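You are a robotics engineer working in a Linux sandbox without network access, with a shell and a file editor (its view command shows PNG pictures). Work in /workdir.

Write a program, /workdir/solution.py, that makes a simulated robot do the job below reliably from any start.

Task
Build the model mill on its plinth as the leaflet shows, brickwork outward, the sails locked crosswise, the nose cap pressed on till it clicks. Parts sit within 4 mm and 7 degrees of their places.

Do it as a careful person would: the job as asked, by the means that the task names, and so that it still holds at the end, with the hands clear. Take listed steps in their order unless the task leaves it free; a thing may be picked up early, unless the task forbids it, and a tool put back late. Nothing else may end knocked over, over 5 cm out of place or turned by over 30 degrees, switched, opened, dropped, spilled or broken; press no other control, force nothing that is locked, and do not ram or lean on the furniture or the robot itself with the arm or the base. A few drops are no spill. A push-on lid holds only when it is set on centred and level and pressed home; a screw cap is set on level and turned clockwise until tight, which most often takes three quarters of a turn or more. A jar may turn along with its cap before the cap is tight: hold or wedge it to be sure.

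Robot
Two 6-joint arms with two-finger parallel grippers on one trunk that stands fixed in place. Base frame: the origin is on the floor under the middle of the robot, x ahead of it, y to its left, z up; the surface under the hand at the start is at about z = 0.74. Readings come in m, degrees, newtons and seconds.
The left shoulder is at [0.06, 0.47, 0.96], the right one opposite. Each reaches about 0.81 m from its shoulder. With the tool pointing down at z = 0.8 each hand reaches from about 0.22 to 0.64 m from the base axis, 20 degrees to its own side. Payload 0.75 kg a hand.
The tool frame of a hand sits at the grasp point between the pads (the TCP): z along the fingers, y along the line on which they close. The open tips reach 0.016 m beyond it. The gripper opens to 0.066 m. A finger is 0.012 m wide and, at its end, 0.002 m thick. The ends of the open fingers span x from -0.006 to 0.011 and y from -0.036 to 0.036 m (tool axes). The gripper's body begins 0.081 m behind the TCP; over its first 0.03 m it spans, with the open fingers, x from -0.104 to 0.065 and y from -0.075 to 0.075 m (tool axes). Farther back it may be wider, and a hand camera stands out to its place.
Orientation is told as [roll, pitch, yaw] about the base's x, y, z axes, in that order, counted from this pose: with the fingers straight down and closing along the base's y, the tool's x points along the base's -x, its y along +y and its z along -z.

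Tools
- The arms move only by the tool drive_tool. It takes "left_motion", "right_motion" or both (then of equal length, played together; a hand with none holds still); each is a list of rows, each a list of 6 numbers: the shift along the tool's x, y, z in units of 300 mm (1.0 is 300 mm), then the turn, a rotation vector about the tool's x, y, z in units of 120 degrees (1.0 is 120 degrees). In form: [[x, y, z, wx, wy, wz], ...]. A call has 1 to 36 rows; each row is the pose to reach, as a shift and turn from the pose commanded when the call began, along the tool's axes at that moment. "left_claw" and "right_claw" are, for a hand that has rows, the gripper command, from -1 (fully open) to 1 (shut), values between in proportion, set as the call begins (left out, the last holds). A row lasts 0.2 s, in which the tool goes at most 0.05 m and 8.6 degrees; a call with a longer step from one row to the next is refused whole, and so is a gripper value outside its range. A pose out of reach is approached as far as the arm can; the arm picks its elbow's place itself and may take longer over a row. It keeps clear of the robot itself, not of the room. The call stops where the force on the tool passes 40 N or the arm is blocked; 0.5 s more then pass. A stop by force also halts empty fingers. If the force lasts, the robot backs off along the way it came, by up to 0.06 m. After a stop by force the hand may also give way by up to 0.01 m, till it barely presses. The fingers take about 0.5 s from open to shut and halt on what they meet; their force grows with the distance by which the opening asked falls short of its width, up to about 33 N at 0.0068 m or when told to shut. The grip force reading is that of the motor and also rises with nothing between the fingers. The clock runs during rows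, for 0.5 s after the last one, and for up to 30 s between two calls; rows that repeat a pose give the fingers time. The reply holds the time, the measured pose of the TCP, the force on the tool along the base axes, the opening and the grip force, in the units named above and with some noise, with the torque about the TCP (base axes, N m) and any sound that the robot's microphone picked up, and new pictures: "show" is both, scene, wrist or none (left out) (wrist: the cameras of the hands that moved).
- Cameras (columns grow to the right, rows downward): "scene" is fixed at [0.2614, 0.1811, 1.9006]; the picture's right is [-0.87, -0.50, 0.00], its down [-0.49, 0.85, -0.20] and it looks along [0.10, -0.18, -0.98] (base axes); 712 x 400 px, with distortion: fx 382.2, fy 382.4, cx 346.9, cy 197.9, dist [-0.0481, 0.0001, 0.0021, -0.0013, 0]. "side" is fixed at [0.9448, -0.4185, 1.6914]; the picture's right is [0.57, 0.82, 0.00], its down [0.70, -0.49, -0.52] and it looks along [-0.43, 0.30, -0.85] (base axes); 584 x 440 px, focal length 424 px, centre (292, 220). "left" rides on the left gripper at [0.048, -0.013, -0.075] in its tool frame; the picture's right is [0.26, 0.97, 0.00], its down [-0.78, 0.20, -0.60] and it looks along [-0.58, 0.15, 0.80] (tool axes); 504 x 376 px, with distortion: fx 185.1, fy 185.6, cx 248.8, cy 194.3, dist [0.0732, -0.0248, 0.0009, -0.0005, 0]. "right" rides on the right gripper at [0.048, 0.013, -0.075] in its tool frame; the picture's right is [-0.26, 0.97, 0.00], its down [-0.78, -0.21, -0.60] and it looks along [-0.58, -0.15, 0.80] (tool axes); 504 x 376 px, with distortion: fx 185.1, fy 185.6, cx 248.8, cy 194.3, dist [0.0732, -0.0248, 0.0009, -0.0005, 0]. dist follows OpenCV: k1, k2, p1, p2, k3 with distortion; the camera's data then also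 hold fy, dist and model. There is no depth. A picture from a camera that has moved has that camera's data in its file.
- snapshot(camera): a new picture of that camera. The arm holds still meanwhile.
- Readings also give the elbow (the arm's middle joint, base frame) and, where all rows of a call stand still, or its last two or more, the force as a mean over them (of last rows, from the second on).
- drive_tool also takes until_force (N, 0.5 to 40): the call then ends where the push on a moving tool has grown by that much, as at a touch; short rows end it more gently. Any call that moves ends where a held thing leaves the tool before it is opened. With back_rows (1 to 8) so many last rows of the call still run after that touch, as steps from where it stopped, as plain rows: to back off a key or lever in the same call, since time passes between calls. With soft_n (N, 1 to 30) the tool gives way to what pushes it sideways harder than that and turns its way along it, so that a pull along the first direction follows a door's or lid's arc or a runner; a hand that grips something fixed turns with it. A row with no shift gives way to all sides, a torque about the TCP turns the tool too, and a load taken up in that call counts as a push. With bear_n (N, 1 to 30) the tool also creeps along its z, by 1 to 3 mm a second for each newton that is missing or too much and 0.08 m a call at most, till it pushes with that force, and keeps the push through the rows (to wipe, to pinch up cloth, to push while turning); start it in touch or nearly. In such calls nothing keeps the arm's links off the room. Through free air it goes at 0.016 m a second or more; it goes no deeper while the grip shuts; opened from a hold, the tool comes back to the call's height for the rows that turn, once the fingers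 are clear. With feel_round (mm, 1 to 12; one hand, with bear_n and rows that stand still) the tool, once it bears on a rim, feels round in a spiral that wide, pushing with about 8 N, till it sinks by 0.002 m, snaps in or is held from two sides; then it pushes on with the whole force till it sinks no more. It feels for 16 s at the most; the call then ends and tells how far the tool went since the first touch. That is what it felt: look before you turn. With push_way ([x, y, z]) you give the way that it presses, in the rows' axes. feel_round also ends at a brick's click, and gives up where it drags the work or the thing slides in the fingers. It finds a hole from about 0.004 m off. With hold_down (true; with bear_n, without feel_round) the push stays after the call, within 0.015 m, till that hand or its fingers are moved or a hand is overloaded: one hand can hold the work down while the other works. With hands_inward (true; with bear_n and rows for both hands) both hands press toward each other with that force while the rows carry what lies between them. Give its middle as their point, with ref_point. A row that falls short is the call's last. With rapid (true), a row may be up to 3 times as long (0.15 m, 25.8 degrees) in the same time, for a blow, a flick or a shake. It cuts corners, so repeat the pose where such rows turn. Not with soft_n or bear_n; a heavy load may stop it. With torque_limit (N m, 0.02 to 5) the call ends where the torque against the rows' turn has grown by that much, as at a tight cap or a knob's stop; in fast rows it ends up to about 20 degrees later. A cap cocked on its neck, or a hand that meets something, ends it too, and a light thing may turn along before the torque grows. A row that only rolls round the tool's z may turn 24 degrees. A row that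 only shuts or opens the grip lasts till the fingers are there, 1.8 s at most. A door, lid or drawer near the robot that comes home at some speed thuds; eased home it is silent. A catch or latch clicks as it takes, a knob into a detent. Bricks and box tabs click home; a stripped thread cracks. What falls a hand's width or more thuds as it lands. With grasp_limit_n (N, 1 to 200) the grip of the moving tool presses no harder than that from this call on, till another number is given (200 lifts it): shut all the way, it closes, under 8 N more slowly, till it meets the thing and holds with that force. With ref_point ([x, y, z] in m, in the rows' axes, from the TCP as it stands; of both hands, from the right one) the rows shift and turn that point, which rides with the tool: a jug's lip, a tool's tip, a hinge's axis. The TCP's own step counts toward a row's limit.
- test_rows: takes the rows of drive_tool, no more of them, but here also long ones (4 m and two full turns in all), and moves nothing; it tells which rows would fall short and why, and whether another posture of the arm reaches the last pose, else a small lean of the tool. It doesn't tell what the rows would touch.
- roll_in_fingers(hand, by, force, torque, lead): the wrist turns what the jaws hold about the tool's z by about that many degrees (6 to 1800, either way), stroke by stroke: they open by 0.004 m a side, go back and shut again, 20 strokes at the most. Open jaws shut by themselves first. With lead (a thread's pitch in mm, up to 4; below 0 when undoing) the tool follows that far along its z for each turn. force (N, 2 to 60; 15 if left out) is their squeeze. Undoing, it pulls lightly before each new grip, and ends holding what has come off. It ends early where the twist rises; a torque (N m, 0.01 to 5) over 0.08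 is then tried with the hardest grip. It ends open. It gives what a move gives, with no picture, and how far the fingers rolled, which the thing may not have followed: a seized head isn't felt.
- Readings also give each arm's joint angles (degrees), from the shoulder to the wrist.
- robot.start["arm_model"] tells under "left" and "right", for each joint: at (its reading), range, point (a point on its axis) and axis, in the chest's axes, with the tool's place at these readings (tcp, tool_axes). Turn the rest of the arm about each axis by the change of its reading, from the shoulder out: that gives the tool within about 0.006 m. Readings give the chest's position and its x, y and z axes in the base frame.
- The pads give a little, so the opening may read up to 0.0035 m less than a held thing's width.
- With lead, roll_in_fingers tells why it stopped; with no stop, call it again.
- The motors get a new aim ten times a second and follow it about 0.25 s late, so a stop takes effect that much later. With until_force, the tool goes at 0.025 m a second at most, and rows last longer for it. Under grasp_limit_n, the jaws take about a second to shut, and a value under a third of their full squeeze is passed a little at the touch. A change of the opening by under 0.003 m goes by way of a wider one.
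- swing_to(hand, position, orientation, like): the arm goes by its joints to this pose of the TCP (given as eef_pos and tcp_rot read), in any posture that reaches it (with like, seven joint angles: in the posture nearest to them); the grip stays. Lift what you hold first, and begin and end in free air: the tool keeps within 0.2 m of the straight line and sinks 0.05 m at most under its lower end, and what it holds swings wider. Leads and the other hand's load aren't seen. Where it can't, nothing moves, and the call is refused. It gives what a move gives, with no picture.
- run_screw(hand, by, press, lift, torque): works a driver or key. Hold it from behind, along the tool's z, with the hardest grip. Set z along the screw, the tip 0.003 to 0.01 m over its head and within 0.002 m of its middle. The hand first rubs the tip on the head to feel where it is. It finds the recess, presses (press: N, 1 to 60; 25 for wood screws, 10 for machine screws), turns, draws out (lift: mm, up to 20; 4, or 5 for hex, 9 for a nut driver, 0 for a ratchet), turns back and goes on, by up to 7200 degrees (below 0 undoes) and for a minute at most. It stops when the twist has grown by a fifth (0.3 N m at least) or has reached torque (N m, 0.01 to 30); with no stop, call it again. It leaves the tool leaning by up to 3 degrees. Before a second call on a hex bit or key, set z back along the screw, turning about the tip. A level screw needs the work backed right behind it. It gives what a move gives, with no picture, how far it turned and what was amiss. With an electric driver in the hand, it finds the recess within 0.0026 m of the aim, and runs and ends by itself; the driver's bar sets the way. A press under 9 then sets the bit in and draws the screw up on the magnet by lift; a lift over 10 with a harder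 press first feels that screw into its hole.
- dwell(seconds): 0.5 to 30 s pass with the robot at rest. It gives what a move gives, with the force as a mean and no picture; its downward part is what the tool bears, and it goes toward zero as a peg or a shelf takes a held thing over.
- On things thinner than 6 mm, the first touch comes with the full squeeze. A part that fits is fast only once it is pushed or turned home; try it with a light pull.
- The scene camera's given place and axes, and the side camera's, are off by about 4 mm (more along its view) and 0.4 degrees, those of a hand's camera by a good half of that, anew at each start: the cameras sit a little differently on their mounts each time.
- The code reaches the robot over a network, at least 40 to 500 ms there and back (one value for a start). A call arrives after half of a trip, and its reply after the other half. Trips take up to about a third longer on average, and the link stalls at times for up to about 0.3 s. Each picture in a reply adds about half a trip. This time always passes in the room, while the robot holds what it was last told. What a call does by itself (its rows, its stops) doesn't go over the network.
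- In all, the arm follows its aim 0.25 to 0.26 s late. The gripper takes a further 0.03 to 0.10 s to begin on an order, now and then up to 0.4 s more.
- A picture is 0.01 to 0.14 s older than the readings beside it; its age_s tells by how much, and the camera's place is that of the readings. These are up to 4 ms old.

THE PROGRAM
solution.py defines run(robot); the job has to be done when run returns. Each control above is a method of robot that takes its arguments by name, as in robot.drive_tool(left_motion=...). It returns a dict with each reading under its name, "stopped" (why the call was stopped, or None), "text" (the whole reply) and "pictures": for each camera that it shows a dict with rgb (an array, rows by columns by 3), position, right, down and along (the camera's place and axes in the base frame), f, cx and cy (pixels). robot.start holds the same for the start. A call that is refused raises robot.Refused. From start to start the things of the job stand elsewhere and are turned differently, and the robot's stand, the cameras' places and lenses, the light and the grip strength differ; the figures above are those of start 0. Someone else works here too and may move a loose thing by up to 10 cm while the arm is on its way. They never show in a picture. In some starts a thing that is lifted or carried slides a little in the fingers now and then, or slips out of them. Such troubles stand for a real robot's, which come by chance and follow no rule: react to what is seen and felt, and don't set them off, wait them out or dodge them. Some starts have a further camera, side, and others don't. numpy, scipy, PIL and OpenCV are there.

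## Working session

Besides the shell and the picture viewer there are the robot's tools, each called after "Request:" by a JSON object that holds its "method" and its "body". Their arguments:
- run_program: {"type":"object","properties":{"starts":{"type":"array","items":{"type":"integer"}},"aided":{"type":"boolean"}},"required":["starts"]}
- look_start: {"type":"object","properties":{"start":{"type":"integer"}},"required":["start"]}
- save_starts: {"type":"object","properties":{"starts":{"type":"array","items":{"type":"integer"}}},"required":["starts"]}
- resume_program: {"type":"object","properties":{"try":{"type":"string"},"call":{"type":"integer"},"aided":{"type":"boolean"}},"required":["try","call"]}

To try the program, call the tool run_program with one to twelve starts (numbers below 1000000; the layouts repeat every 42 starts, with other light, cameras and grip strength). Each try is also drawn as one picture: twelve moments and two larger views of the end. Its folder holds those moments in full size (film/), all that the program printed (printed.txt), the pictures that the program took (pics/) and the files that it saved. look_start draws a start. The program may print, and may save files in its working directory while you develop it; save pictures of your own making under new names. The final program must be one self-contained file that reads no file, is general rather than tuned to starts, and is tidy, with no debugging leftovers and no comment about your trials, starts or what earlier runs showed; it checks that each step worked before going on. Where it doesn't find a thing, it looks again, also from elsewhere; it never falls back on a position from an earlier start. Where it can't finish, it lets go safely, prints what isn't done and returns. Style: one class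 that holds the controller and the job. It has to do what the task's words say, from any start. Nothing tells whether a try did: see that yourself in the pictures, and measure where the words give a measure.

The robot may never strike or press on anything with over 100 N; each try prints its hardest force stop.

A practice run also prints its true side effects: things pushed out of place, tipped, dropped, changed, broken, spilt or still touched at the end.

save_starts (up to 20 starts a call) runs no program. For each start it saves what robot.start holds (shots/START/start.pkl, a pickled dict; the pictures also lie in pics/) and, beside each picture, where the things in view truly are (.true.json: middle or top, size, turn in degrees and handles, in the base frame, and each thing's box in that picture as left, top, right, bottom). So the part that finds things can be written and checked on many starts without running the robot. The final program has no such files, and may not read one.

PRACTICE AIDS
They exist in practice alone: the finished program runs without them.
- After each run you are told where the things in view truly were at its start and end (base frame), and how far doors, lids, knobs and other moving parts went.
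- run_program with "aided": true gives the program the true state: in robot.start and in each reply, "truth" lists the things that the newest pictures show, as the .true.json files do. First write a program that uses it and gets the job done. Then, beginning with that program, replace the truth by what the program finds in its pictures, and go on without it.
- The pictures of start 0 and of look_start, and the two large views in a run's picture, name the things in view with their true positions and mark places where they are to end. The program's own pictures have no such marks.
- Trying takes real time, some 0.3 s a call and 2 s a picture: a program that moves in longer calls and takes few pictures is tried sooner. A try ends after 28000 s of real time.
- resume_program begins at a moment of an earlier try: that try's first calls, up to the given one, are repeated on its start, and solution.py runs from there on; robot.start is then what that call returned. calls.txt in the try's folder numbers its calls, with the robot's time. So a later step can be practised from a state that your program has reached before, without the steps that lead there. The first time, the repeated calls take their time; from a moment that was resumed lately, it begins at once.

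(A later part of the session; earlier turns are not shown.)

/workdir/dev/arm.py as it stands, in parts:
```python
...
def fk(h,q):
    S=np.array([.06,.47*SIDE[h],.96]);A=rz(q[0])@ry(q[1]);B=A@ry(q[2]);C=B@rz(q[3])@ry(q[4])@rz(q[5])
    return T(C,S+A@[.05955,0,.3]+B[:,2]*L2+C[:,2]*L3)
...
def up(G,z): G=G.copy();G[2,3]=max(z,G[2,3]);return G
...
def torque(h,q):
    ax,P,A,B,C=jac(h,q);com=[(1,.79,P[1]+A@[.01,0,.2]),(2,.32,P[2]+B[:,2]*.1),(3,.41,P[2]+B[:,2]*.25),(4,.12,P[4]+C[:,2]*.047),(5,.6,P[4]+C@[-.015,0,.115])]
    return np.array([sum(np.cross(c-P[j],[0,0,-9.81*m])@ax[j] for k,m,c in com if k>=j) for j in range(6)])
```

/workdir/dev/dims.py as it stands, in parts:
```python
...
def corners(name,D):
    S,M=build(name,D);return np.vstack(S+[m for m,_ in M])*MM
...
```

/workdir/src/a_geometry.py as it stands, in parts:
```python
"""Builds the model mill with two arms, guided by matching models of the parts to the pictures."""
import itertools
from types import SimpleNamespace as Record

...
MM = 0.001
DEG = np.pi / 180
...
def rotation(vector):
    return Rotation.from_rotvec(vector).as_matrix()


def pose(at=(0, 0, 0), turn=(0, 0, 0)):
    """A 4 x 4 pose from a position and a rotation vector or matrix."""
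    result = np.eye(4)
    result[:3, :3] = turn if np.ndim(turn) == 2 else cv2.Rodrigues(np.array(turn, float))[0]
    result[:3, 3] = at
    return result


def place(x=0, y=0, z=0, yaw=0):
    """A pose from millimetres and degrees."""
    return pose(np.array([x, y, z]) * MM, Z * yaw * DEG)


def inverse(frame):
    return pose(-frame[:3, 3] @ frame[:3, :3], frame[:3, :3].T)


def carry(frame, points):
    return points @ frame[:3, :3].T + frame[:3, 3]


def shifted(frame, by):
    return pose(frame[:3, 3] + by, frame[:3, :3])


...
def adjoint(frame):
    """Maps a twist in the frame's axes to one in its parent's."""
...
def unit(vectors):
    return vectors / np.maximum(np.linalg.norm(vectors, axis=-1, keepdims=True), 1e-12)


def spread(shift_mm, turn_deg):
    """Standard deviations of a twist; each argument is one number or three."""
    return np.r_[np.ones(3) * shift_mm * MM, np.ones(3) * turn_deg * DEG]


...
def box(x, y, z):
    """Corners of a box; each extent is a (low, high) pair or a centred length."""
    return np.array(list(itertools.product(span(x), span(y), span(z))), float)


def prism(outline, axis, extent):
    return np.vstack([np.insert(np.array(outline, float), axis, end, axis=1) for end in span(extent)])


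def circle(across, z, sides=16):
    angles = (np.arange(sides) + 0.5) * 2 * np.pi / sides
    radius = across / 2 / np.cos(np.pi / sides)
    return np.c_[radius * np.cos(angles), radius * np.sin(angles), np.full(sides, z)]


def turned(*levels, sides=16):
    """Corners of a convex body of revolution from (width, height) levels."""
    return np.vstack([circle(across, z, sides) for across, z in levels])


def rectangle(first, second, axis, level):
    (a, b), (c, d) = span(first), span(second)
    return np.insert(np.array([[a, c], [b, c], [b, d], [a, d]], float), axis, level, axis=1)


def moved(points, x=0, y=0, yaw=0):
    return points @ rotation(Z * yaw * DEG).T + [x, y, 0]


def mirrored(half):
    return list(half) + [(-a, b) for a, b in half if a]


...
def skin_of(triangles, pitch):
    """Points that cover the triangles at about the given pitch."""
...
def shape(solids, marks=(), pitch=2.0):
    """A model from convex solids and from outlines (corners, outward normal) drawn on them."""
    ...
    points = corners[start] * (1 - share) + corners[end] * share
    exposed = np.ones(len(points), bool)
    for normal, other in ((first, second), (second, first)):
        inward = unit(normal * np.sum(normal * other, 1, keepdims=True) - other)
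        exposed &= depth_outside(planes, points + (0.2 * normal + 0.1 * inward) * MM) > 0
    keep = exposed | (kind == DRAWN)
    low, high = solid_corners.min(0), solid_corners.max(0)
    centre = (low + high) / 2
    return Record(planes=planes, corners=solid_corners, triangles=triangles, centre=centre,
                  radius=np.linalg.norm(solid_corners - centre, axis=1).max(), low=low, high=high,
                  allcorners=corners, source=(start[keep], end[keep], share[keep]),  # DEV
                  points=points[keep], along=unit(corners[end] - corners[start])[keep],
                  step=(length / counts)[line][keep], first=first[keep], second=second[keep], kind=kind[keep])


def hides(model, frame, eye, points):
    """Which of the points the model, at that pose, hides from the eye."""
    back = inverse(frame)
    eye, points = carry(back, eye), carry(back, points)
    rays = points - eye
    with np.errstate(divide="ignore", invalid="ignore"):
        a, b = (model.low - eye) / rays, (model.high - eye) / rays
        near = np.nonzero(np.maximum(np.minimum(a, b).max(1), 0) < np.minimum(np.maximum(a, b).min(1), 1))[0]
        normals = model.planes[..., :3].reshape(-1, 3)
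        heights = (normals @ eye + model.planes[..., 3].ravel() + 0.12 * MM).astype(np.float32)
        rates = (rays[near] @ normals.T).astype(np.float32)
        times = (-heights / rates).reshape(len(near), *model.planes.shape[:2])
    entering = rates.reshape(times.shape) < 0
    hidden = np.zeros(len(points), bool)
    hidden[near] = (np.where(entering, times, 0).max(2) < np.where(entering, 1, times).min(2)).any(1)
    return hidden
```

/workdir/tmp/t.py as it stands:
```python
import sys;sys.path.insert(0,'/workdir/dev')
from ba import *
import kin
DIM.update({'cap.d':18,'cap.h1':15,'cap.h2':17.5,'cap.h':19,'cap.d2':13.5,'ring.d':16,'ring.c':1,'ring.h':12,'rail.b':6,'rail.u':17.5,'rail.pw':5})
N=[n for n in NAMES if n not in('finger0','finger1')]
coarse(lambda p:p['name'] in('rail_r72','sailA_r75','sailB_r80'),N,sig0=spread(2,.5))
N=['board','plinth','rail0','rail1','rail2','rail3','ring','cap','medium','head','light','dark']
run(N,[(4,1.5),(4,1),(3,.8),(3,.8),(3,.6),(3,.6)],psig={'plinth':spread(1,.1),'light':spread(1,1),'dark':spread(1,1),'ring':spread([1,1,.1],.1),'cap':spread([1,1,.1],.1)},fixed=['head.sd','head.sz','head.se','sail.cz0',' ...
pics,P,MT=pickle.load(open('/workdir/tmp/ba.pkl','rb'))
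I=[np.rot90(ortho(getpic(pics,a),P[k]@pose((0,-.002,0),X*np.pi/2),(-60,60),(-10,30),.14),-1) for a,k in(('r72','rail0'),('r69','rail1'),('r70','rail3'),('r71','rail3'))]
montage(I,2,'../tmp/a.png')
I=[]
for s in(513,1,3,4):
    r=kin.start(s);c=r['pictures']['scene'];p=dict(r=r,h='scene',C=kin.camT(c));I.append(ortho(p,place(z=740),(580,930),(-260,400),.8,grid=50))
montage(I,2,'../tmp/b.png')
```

```bash
cd /workdir && python3 - <<'E'
s=open('src/a_geometry.py').read()
s=s.replace('''import itertools
from''','''import heapq
import itertools
from''')
old=s[s.index("    return Record(planes=planes"):s.index("def hides")]
new='''    radius = np.linalg.norm(solid_corners - centre, axis=1).max()
    volumes = [ConvexHull(solid).volume for solid in solids]
    return Record(planes=planes, corners=solid_corners, centre=centre, radius=radius, low=low, high=high,
                  solids=[solid * MM for solid in solids], skin=skin_of(triangles, max(6 * MM, radius / 5)),
                  bounds=np.array([[solid.min(0), solid.max(0)] for solid in solids]) * MM,
                  balance=np.average([solid.mean(0) for solid in solids], 0, volumes) * MM,
                  points=points[keep], along=unit(corners[end] - corners[start])[keep],
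                  step=(length / counts)[line][keep], first=first[keep], second=second[keep], kind=kind[keep])


def gaps_to(model, frame, balls, enough):
    """Distance from each ball (x, y, z, radius) to the model; beyond `enough` it is only a lower bound."""
    points = carry(inverse(frame), balls[:, :3])
    gaps = np.linalg.norm(points - np.clip(points, model.low, model.high), axis=1) - balls[:, 3]
    near = np.nonzero(gaps < enough)[0]
    points, radii, least = points[near], balls[near, 3], np.full(len(near), enough)
    for planes, (low, high) in zip(model.planes, model.bounds) if len(near) else ():
        rough = np.linalg.norm(points - np.clip(points, low, high), axis=1)
        close = np.nonzero(rough - radii < least)[0]
        exact = (points[close] @ planes[:, :3].T + planes[:, 3]).max(1)
        exact = np.where(rough[close] > 0, np.maximum(exact, rough[close]), exact)
        least[close] = np.minimum(least[close], exact - radii[close])
    gaps[near] = least
    return gaps


def resting_turns(model, likenesses):
    """The turns in which the model can lie still on a flat surface."""
    hull = ConvexHull(model.corners)
    ups = []
    for normal, offset in zip(hull.equations[:, :3], hull.equations[:, 3]):
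        foot = model.balance - normal * (normal @ model.balance + offset)
        slope = np.linalg.norm(np.cross(hull.equations[:, :3], normal), axis=1)
        steady = (hull.equations[:, :3] @ foot + hull.equations[:, 3] < slope * MM + 1e-7).all()
        if steady and all(-normal @ like[:3, :3] @ up < np.cos(12 * DEG) for up in ups for like in likenesses):
            ups.append(-normal)
    return [turn_onto(up, Z) for up in ups]


'''
s=s.replace(old,new)
s=s.replace('''def spread(''','''def turn_onto(start, end):
    """The least rotation that takes one direction onto another."""
    axis = np.cross(start, end)
    if np.linalg.norm(axis) < 1e-9:
        return np.eye(3) if start @ end > 0 else rotation(unit(np.cross(start, [0.001, 1, 0.002])) * np.pi)
    return rotation(unit(axis) * np.arctan2(np.linalg.norm(axis), start @ end))


def frames_of(at, y, z):
    """Poses at the given places with the given z axes, and y axes as near to the given ones as can be."""
    at, y, z = np.broadcast_arrays(at, y, unit(z))
    x = unit(np.cross(y, z))
    frames = np.zeros(at.shape[:-1] + (4, 4))
    frames[..., :3, :] = np.stack([x, np.cross(z, x), z, at], -1)
    frames[..., 3, 3] = 1
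    return frames


def spread(''')
s=s.replace('''def shifted(frame, by):
    return pose(frame[:3, 3] + by, frame[:3, :3])
''','''def shifted(frames, by):
    frames = frames.copy()
    frames[..., :3, 3] += by
    return frames
''')
s=s.replace('''    return points @ frame[:3, :3].T + frame[:3, 3]
''','''    return points @ frame[:3, :3].T + frame[:3, 3]


def carry_each(frames, points):
    return points @ np.swapaxes(frames[..., :3, :3], -1, -2) + frames[..., None, :3, 3]
''')
open('src/a_geometry.py','w').write(s)
E
cat > src/b_models.py <<'E'
# ---------------------------------------------------------------- the kit (millimetres; a part goes in along its -z)

QUARTERS = (0, 90, 180, 270)
TABLE_HEIGHT, MAT_THICKNESS = 0.740, 0.011
MAT_HALF = np.array([0.170, 0.420])

# Ranges of log brightness, log red over green and log yellow over blue, relative to the mat.
COLOURS = {
    "green": ((-0.9, 0.5), (-0.65, -0.25), (0.10, 0.35)),
    "brown": ((-1.2, 0.2), (0.24, 0.45), (0.30, 0.62)),
    "black": ((-1.8, -0.45), (-0.03, 0.12), (-0.02, 0.15)),
    "white": ((-0.25, 1.2), (0.03, 0.11), (0.07, 0.19)),
    "red": ((-1.1, 0.5), (0.55, 1.30), (0.28, 0.72)),
    "beech": ((-0.7, 0.9), (0.11, 0.23), (0.24, 0.50)),
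    "blue": ((-0.9, 0.4), (-0.50, -0.10), (-0.90, -0.30)),
    "yellow": ((-0.8, 0.5), (0.12, 0.32), (0.60, 1.50)),
    "orange": ((-0.9, 0.4), (0.38, 0.70), (0.55, 1.20)),
    "brick": ((-0.7, 0.3), (0.30, 0.80), (0.30, 0.75)),
}


def spins(count):
    return np.array([place(yaw=360 * k / count) for k in range(count)])


def fixture(solids, marks=(), colours=(), pitch=4.0):
    return Record(**vars(shape(solids, marks, pitch)), colours=colours)


def part(solids, marks, colours, likenesses, gates, grips):
    """Likenesses are the turns that leave the part looking the same. Gates are the heights over its seat at which
    it has to be lined up. A grip is (point between the fingertips, line of closing, width, cost)."""
    model = fixture(solids, marks, colours, 1.5)
    return Record(**vars(model), likenesses=likenesses, gates=np.array(gates) * MM, grips=grips, grasps=None,
                  rests=resting_turns(model, likenesses))


def peg(low, high):
    return np.vstack([box(24, 24, (low, high - 3)), box(21.8, 21.8, (low + 1, high))])


def mat_model():
    holders = [moved(box(51.8, 17.8, (0, 11.8)), -105, 170 + 50 * k, -30) for k in range(4)]
    holders += [moved(box(51.8, 16, (0, 8.8)), -95, -250 - 45 * k) for k in range(4)]
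    holders += [moved(box(27.8, 42, (0, 12)), 135, 65), moved(box(17.8, 33.8, (0, 11)), 135, -40)]
    holders += [moved(box(20, 31.8, (0, 12)), -105, 385)]
    holders += [moved(box(29, 7.7, (0, 11.5)), 30, y) for y in (-255, -355)]
    pins = [moved(turned((5, 0), (5, 7), sides=6), x, y) for x, y in ((120, -305), (-124, 49))]
    stops = [moved(box((75.7, 85.3), 97, (0, 8)), 10, yaw=yaw) for yaw in QUARTERS]
    return fixture([box(339.5, 839.5, (-11, 0)), *holders, *pins, *stops], [(rectangle((-161, -147), 110, 2, 0.3), Z)])


def leaflet_model():
    lean = rotation(-Y * 60 * DEG).T
    cells = [rectangle((low, low + 87), 404, 2, 0.3) for low in (8, 95, 182)]
    return fixture([box((0, 297), 420, (-4, 0)) @ lean], [(cell @ lean, Z @ lean) for cell in cells])


def plinth_model():
    posts = [moved(box((36.3, 43), (36.3, 43), (0, 47)), yaw=yaw) for yaw in QUARTERS]
    marks = [(moved(rectangle((35.8, 42.2), 40.7, 2, 0), yaw=yaw), Z) for yaw in QUARTERS]
    marks += [(rectangle((-64.3, -52.6), 20.7, 2, 0), Z), (rectangle((-74.7, -64.4), 30, 2, 0.2), Z)]
    return fixture([box(149.8, 149.8, (-15.8, 0)), *posts], marks, ("green", "black"), 1.5)


def wall_model(opening):
    grips = [((x, 0, z), Y, 6, abs(x) / 25 + abs(z - 35) / 25) for x in (0, -20, 20) for z in (35, 18)]
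    return part([box(71, 6, (0, 49.4)), box(40, 6, (-11.6, 0))], [(opening, -Y)], ("beech", "brick"), spins(1), (47, 12), grips)


def railing_model():
    bars = [box(108, 4, (0, 3.5)), box(108, 4, (18.7, 23)), box(40, 4, (-9, 0))]
    posts = [moved(box(5, 4, (3.5, 18.7)), 12.87 * k) for k in range(-4, 5)]
    grips = [((12.87 * k, 0, 14), Y, 4, k / 3) for k in range(4)]
    return part(bars + posts, [], ("white",), spins(2), (9,), grips)


def step_model():
    grips = [((5, 0, 7), Y, 32, 0), ((6, 0, 11), X, 16, 0.8), ((0, 0, 3.5), X, 28, 0.5), ((-6, 0, 3.5), Y, 32, 0.8)]
    solids = [box(28, 31.8, (0, 7)), box((-2, 14), 31.8, (7, 14)), box(12, 20, (-11, 0))]
    return part(solids, [], ("white",), spins(1), (11,), grips)


def deck_model():
    slots = [(moved(rectangle((56.9, 61.3), 40.9, 2, 0), yaw=yaw), Z) for yaw in QUARTERS]
    solids = [box(132, 132, (-7.8, 0)), peg(0, 18.1), box(70, 70, (-15.9, -7.8))]
    return part(solids, slots, ("brown",), spins(4), (8,), [((0, 0, 7.5), Y, 24, 0)])


def storey_model(width, colour):
    window = rectangle(6.4, (13.5, 23.9), 0, 0)
    window[:, 0] = width / 2 - window[:, 2] * 3 / 37 + 0.3
    marks = [(moved(window, yaw=yaw), moved(X, yaw=yaw)) for yaw in QUARTERS]
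    grips = [((0, 0, 44), Y, 24, 0), ((0, 0, 24), Y, width - 4, 1.5), ((0, 0, 24), unit(X + Y), width - 4, 1.5)]
    solids = [turned((width - 0.2, 0), (width - 6, 36.9), sides=8), peg(36.9, 55)]
    return part(solids, marks, (colour,), spins(4), (18,), grips)


def head_model():
    shaft = turned((5.9, -27.9), (5.9, -81), (4, -83))[:, [2, 0, 1]] + Z * 22
    solids = [box((-27.9, 25.9), 39.8, (0, 31.9)), box((25.9, 69.8), 11.8, (12.1, 22.9)), shaft]
    marks = [(rectangle(24.7, 10.7, 2, 31.9), Z), (rectangle((43.6, 64.2), 4.7, 2, 22.9), Z)]
    grips = [((x, 0, 17), Y, 40, abs(x) / 30) for x in (0, -15, 14)] + [((38, 0, 17.5), Y, 12, 1.5)]
    return part(solids, marks, ("beech", "white"), spins(1), (18,), grips)


def roof_model():
    solids = [prism(mirrored([(22.9, 0), (22.9, 9.4), (14.8, 21.1), (0, 27.9)]), 0, 53.9), box(24, 10, (-11.2, 0))]
    grips = [((0, 0, 12), X, 54, 0.3), ((0, 0, 5), Y, 46, 0.3), ((14, 0, 5), Y, 46, 0.9)]
    return part(solids, [], ("blue",), spins(2), (11.5,), grips)


def fantail_model():
    blade = prism(mirrored([(12, 0), (18.4, 12), (18.4, 25.7), (7.7, 36.6)]), 1, 3.9)
    grips = [((0, 0, 24), Y, 4, 0), ((9, 0, 17), Y, 4, 0.5)]
    return part([blade, box(20, 3.9, (-10.4, 0))], [], ("yellow",), spins(2), (10.5,), grips)


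def sail_model(hub_side, colour, gates):
    arm = np.vstack([box((8.4, 22.4), 15.9, 9.9), rectangle(5, 3.8, 0, 88)])
    cloth = box((27.5, 86.6), (2, 27), 2)
    solids = [arm, moved(arm, yaw=180), cloth, moved(cloth, yaw=180), box(16.8, 15.9, sorted((0, 5 * hub_side))),
              turned((15.6, 5 * hub_side), (15.6, 16.8 * hub_side))]
    marks = [(circle(6.8, 16.8 * hub_side), Z * hub_side), (circle(6.8, 0), -Z * hub_side)]
    grips = [((16, 0, 0), Y, 16, 0.2), ((0, 0, 5 * hub_side), Y, 16, 0), ((17, 0, 0), Z, 10, 1)]
    return part(solids, marks, (colour, "white", "brown"), spins(2), gates, grips)


def ring_model():
    marks = [(circle(6.7, 11), Z), (circle(6.7, 0), -Z)]
    likenesses = np.vstack([spins(16), spins(16) @ pose(Z * 11 * MM, X * np.pi)])
    return part([turned((15.4, 0), (15.4, 11))], marks, ("orange",), likenesses, (55,), [((0, 0, 5.5), Y, 16, 0)])


def cap_model():
    solid = turned((17.4, 0), (17.4, 15.2), (13.2, 17), (6.3, 19))
    return part([solid], [(circle(6.5, 0), -Z)], ("red",), spins(16), (10,), [((0, 0, 8.5), Y, 18, 0)])


def kit():
    """The parts in the leaflet's order: name, model, what it sits on, its seat there, and its holders on the mat."""
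    window_wall, railing = wall_model(rectangle(20.4, (15, 37), 1, -3)), railing_model()
    wall_holders = [place(-105, 170 + 50 * k, 12.4, yaw) for k in range(4) for yaw in (-30, 150)]
    railing_holders = [place(-95, -250 - 45 * k, 9.7) for k in range(4)]

    def on_shaft(x, yaw=0):
        return pose(np.array([x, 0, 22]) * MM, -Y * 90 * DEG) @ place(yaw=yaw)

    return [
        *[(f"{side} window wall", window_wall, "plinth", place(yaw=yaw) @ place(y=-39), wall_holders)
          for side, yaw in (("back", 90), ("right", 0))],
        ("door wall", wall_model(rectangle(21, (9.3, 42.2), 1, -3)), "plinth", place(-39, yaw=-90), wall_holders),
        ("left window wall", window_wall, "plinth", place(y=39, yaw=180), wall_holders),
        ("doorstep", step_model(), "plinth", place(-59), [place(-105, 385, 12, yaw) for yaw in (0, 180)]),
        ("deck", deck_model(), "plinth", place(z=57.4), []),
        *[(f"{side} railing", railing, "deck", place(yaw=yaw) @ place(y=-59.1), railing_holders)
          for side, yaw in (("back", 90), ("left", 180), ("right", 0), ("front", 270))],
        ("wide storey", storey_model(58, "black"), "deck", place(), []),
        ("medium storey", storey_model(52, "white"), "wide storey", place(z=37), []),
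        ("narrow storey", storey_model(46, "red"), "medium storey", place(z=37), []),
        ("head", head_model(), "narrow storey", place(z=37), []),
        ("fantail", fantail_model(), "head", place(53.9, 0, 23), [place(135, -40, 11.5, 90)]),
        ("roof", roof_model(), "head", place(z=32), [place(135, 65, 12.3, 90)]),
        ("ring", ring_model(), "head", on_shaft(-28), []),
        ("dark sail", sail_model(-1, "brown", (44,)), "head", on_shaft(-56, -45), []),
        ("light sail", sail_model(1, "beech", (27, 10)), "dark sail", place(yaw=90), [place(30, -305, 16.1, 90)]),
        ("nose cap", cap_model(), "head", on_shaft(-73), []),
    ]
E
cat > src/d_arm.py <<'E'
# ---------------------------------------------------------------- arms

LINKS = np.array([[0, 0, 0], [0, 0, 0], [0.05955, 0, 0.3], [0, 0, 0.3], [0, 0, 0], [0, 0, 0.1998]])
JOINT_AXES = (2, 1, 1, 2, 1, 2)
LOWEST, HIGHEST = np.array([[-150, -80, 24, -166, 17, -166], [150, 65, 168, 166, 120, 166]]) * DEG
PINCH = np.array([3.5, 0, 13]) * MM
WIDEST = 0.066
DROOP = np.array([0, 0.165, 0.184, 0.7, 0.35, 4]) * DEG


def joint_frames(shoulder, joints):
    """The frames after each joint, the last being the tool's; joints may hold many postures."""
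    frame, frames = pose(shoulder), []
    for link, axis, angle in zip(LINKS, JOINT_AXES, np.moveaxis(joints, -1, 0)):
        a, b = (axis + 1) % 3, (axis + 2) % 3
        step = np.tile(pose(link), np.shape(angle) + (1, 1))
        step[..., a, a] = step[..., b, b] = np.cos(angle)
        step[..., b, a], step[..., a, b] = np.sin(angle), -np.sin(angle)
        frame = frame @ step
        frames.append(frame)
    return frames


def joints_for(shoulder, tools):
    """Joint angles for tool poses, elbow up; not a number where they are out of reach."""
    upper, lower, bend = np.linalg.norm(LINKS[2]), LINKS[3, 2], np.arctan2(LINKS[2, 0], LINKS[2, 2])
    x, y, z = np.moveaxis(tools[..., :3, 3] - LINKS[5, 2] * tools[..., :3, 2] - shoulder, -1, 0)
    reach, slope = np.sqrt(x * x + y * y + z * z), np.arctan2(np.hypot(x, y), z)
    with np.errstate(invalid="ignore"):
        first = slope - np.arccos((upper ** 2 + reach ** 2 - lower ** 2) / (2 * upper * reach)) - bend
        second = slope + np.arccos((lower ** 2 + reach ** 2 - upper ** 2) / (2 * lower * reach))
    outward = unit(np.stack([x, y, 0 * z], -1))
    forearm = frames_of(0 * outward, np.cross(Z, outward), outward * np.sin(second)[..., None] + Z * np.cos(second)[..., None])
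    wrist = np.swapaxes(forearm[..., :3, :3], -1, -2) @ tools[..., :3, :3]
    return np.stack([np.arctan2(y, x), first, second - first, np.arctan2(wrist[..., 1, 2], wrist[..., 0, 2]),
                     np.arccos(np.clip(wrist[..., 2, 2], -1, 1)), np.arctan2(wrist[..., 2, 1], -wrist[..., 2, 0])], -1)


def posture_cost(joints):
    """Nothing for an easy posture, more toward the ends of the joints' ranges, infinite beyond them."""
    room = np.minimum(joints - LOWEST, HIGHEST - joints)
    cost = (np.maximum(1 - room / (np.array([10, 8, 25, 15, 15, 15]) * DEG), 0) ** 2).sum(-1) * 2
    return np.where((room > 0).all(-1), cost, np.inf)


def tool_rates(frames):
    """The tool's twist, in its own axes, for a turn of each joint."""
    back = inverse(frames[-1])
    return np.stack([adjoint(back @ frame)[:, 3 + axis] for frame, axis in zip(frames, JOINT_AXES)], 1)


def weight_torques(frames):
    masses = ((1, 0.79, (0.01, 0, 0.2)), (2, 0.32, (0, 0, 0.1)), (3, 0.41, (0, 0, -0.05)),
              (4, 0.12, (0, 0, 0.047)), (5, 0.6, (-0.015, 0, -0.085)))
    torques = np.zeros(6)
    for link, mass, centre in masses:
        for joint in range(link + 1):
            lever, axis = carry(frames[link], np.array(centre)) - frames[joint][:3, 3], frames[joint][:3, JOINT_AXES[joint]]
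            torques[joint] += 9.81 * mass * (lever[0] * axis[1] - lever[1] * axis[0])
    return torques


def finger_outline(side, gap=0.0):
    """Solids and marks of one finger, in the tool's axes."""
    def inner(x, z):
        return x, side * (gap / MM / 2 - 0.2 + 7.3 * (14.7 - z) / 72), z

    def slab(*corners):
        return np.array([point for x, z, thick in corners for point in (inner(x, z), (x, side * (gap / MM / 2 + thick), z))])

    blade = slab((-1.1, 15.9, 1.4), (9, 15.9, 1.4), (20.2, -41.3, 27.1), (-19.9, -54.3, 21.9), (-27.5, -58.3, 21.9), (12, -58.3, 22))
    knuckle = slab(*[(18.9 + x, z - 49.8, 25.9) for x, z, _ in circle(17.6, 0)])
    carriage = slab(*[(x, z, 32) for x in (-18.3, 19.4) for z in (-58.3, -70.3)])
    window = np.array([inner(*at) for at in ((-16.7, -55.3), (2.8, -1.8), (11, -43), (20.2, -52.9), (19.1, -55.3))])
    return [blade, knuckle, carriage], [(window, -Y * side)]


def hand_balls():
    """Balls that wrap a shut hand with some room to spare, and the way each moves as the fingers open."""
    balls = []
    for depth, side in itertools.product((1.2, 3.8, 7, 11, 16, 22, 29, 38, 49, 62), (-1, 1)):
        radius = 0.9 + 0.16 * depth
        for x in np.linspace(radius - 1.1 - 0.34 * depth, 9 - radius + 0.26 * depth, 4 if depth < 20 else 3):
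            balls.append((x, side * (0.1 * depth + radius), 16 - depth, radius + 0.8 + 0.08 * depth, side / 2 / MM))
    balls += [(0, y, -89, 33, 0) for y in (-58, -29, 0, 29, 58)]
    balls += [(42, -8, -86, 33, 0), (42, 8, -86, 33, 0), (-90, 0, -122, 42, 0), (-55, 0, -122, 40, 0)]
    balls += [(0, 0, -125, 50, 0), (-5, 0, -165, 50, 0), (-5, 0, -200, 54, 0)]
    balls = np.array(balls) * MM
    return balls[:, :4], np.outer(balls[:, 4], [0, 1, 0, 0])


SHUT_HAND, HAND_OPENING = hand_balls()


def hand_at(tools, gap, load=np.zeros((0, 4))):
    """The balls of a hand and of what it holds, for one or many tool poses and openings."""
    balls = np.vstack([SHUT_HAND, load]) + np.multiply.outer(gap, np.vstack([HAND_OPENING, 0 * load]))
    centres = carry_each(tools, balls[..., :3])
    return np.concatenate([centres, np.broadcast_to(balls[..., 3:], centres.shape[:-1] + (1,))], -1)


def least_gap(balls, others):
    """The least distance between each set of balls and one other set."""
    centres, points = balls[..., :3].astype(np.float32), others[:, :3].astype(np.float32)
    squares = (centres ** 2).sum(-1)[..., None] - 2 * centres @ points.T + (points ** 2).sum(-1)
    return ((np.sqrt(np.maximum(squares, 0)) - others[:, 3].astype(np.float32)).min(-1) - balls[..., 3]).min(-1)
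E
cat src/a_geometry.py src/b_models.py src/c_pictures.py src/d_arm.py > tmp/t.py && cat >> tmp/t.py <<'E'
import time,sys;sys.path.insert(0,'/workdir/dev')
t=time.time();K=kit();mat_model();plinth_model();leaflet_model();print(time.time()-t)
for n,m,*_ in K: print(n,len(m.points),len(m.skin),[int(np.degrees(np.arccos(r[2,2]))) for r in m.rests])
import arm as A
q=np.array([.3,.2,1.5,.4,.8,-.5]);S=np.array([.06,.47,.96]);F=joint_frames(S,q);print(np.abs(F[-1]-A.fk('left',q)).max(),joints_for(S,F[-1]),weight_torques(F),A.torque('left',q),hand_at(np.stack([F[-1]]*3),np.array([0,.01,.02])).shape)
E
OMP_NUM_THREADS=1 python3 tmp/t.py
```

```text
0.27802014350891113/workdir/tmp/t.py:670: RuntimeWarning: invalid value encountered in arccos
  for n,m,*_ in K: print(n,len(m.points),len(m.skin),[int(np.degrees(np.arccos(r[2,2]))) for r in m.rests])
Traceback (most recent call last):
  File "/workdir/tmp/t.py", line 670, in <module>
    for n,m,*_ in K: print(n,len(m.points),len(m.skin),[int(np.degrees(np.arccos(r[2,2]))) for r in m.rests])
                                                        ~~~^^^^^^^^^^^^^^^^^^^^^^^^^^^^^^^
ValueError: cannot convert float NaN to integer
```

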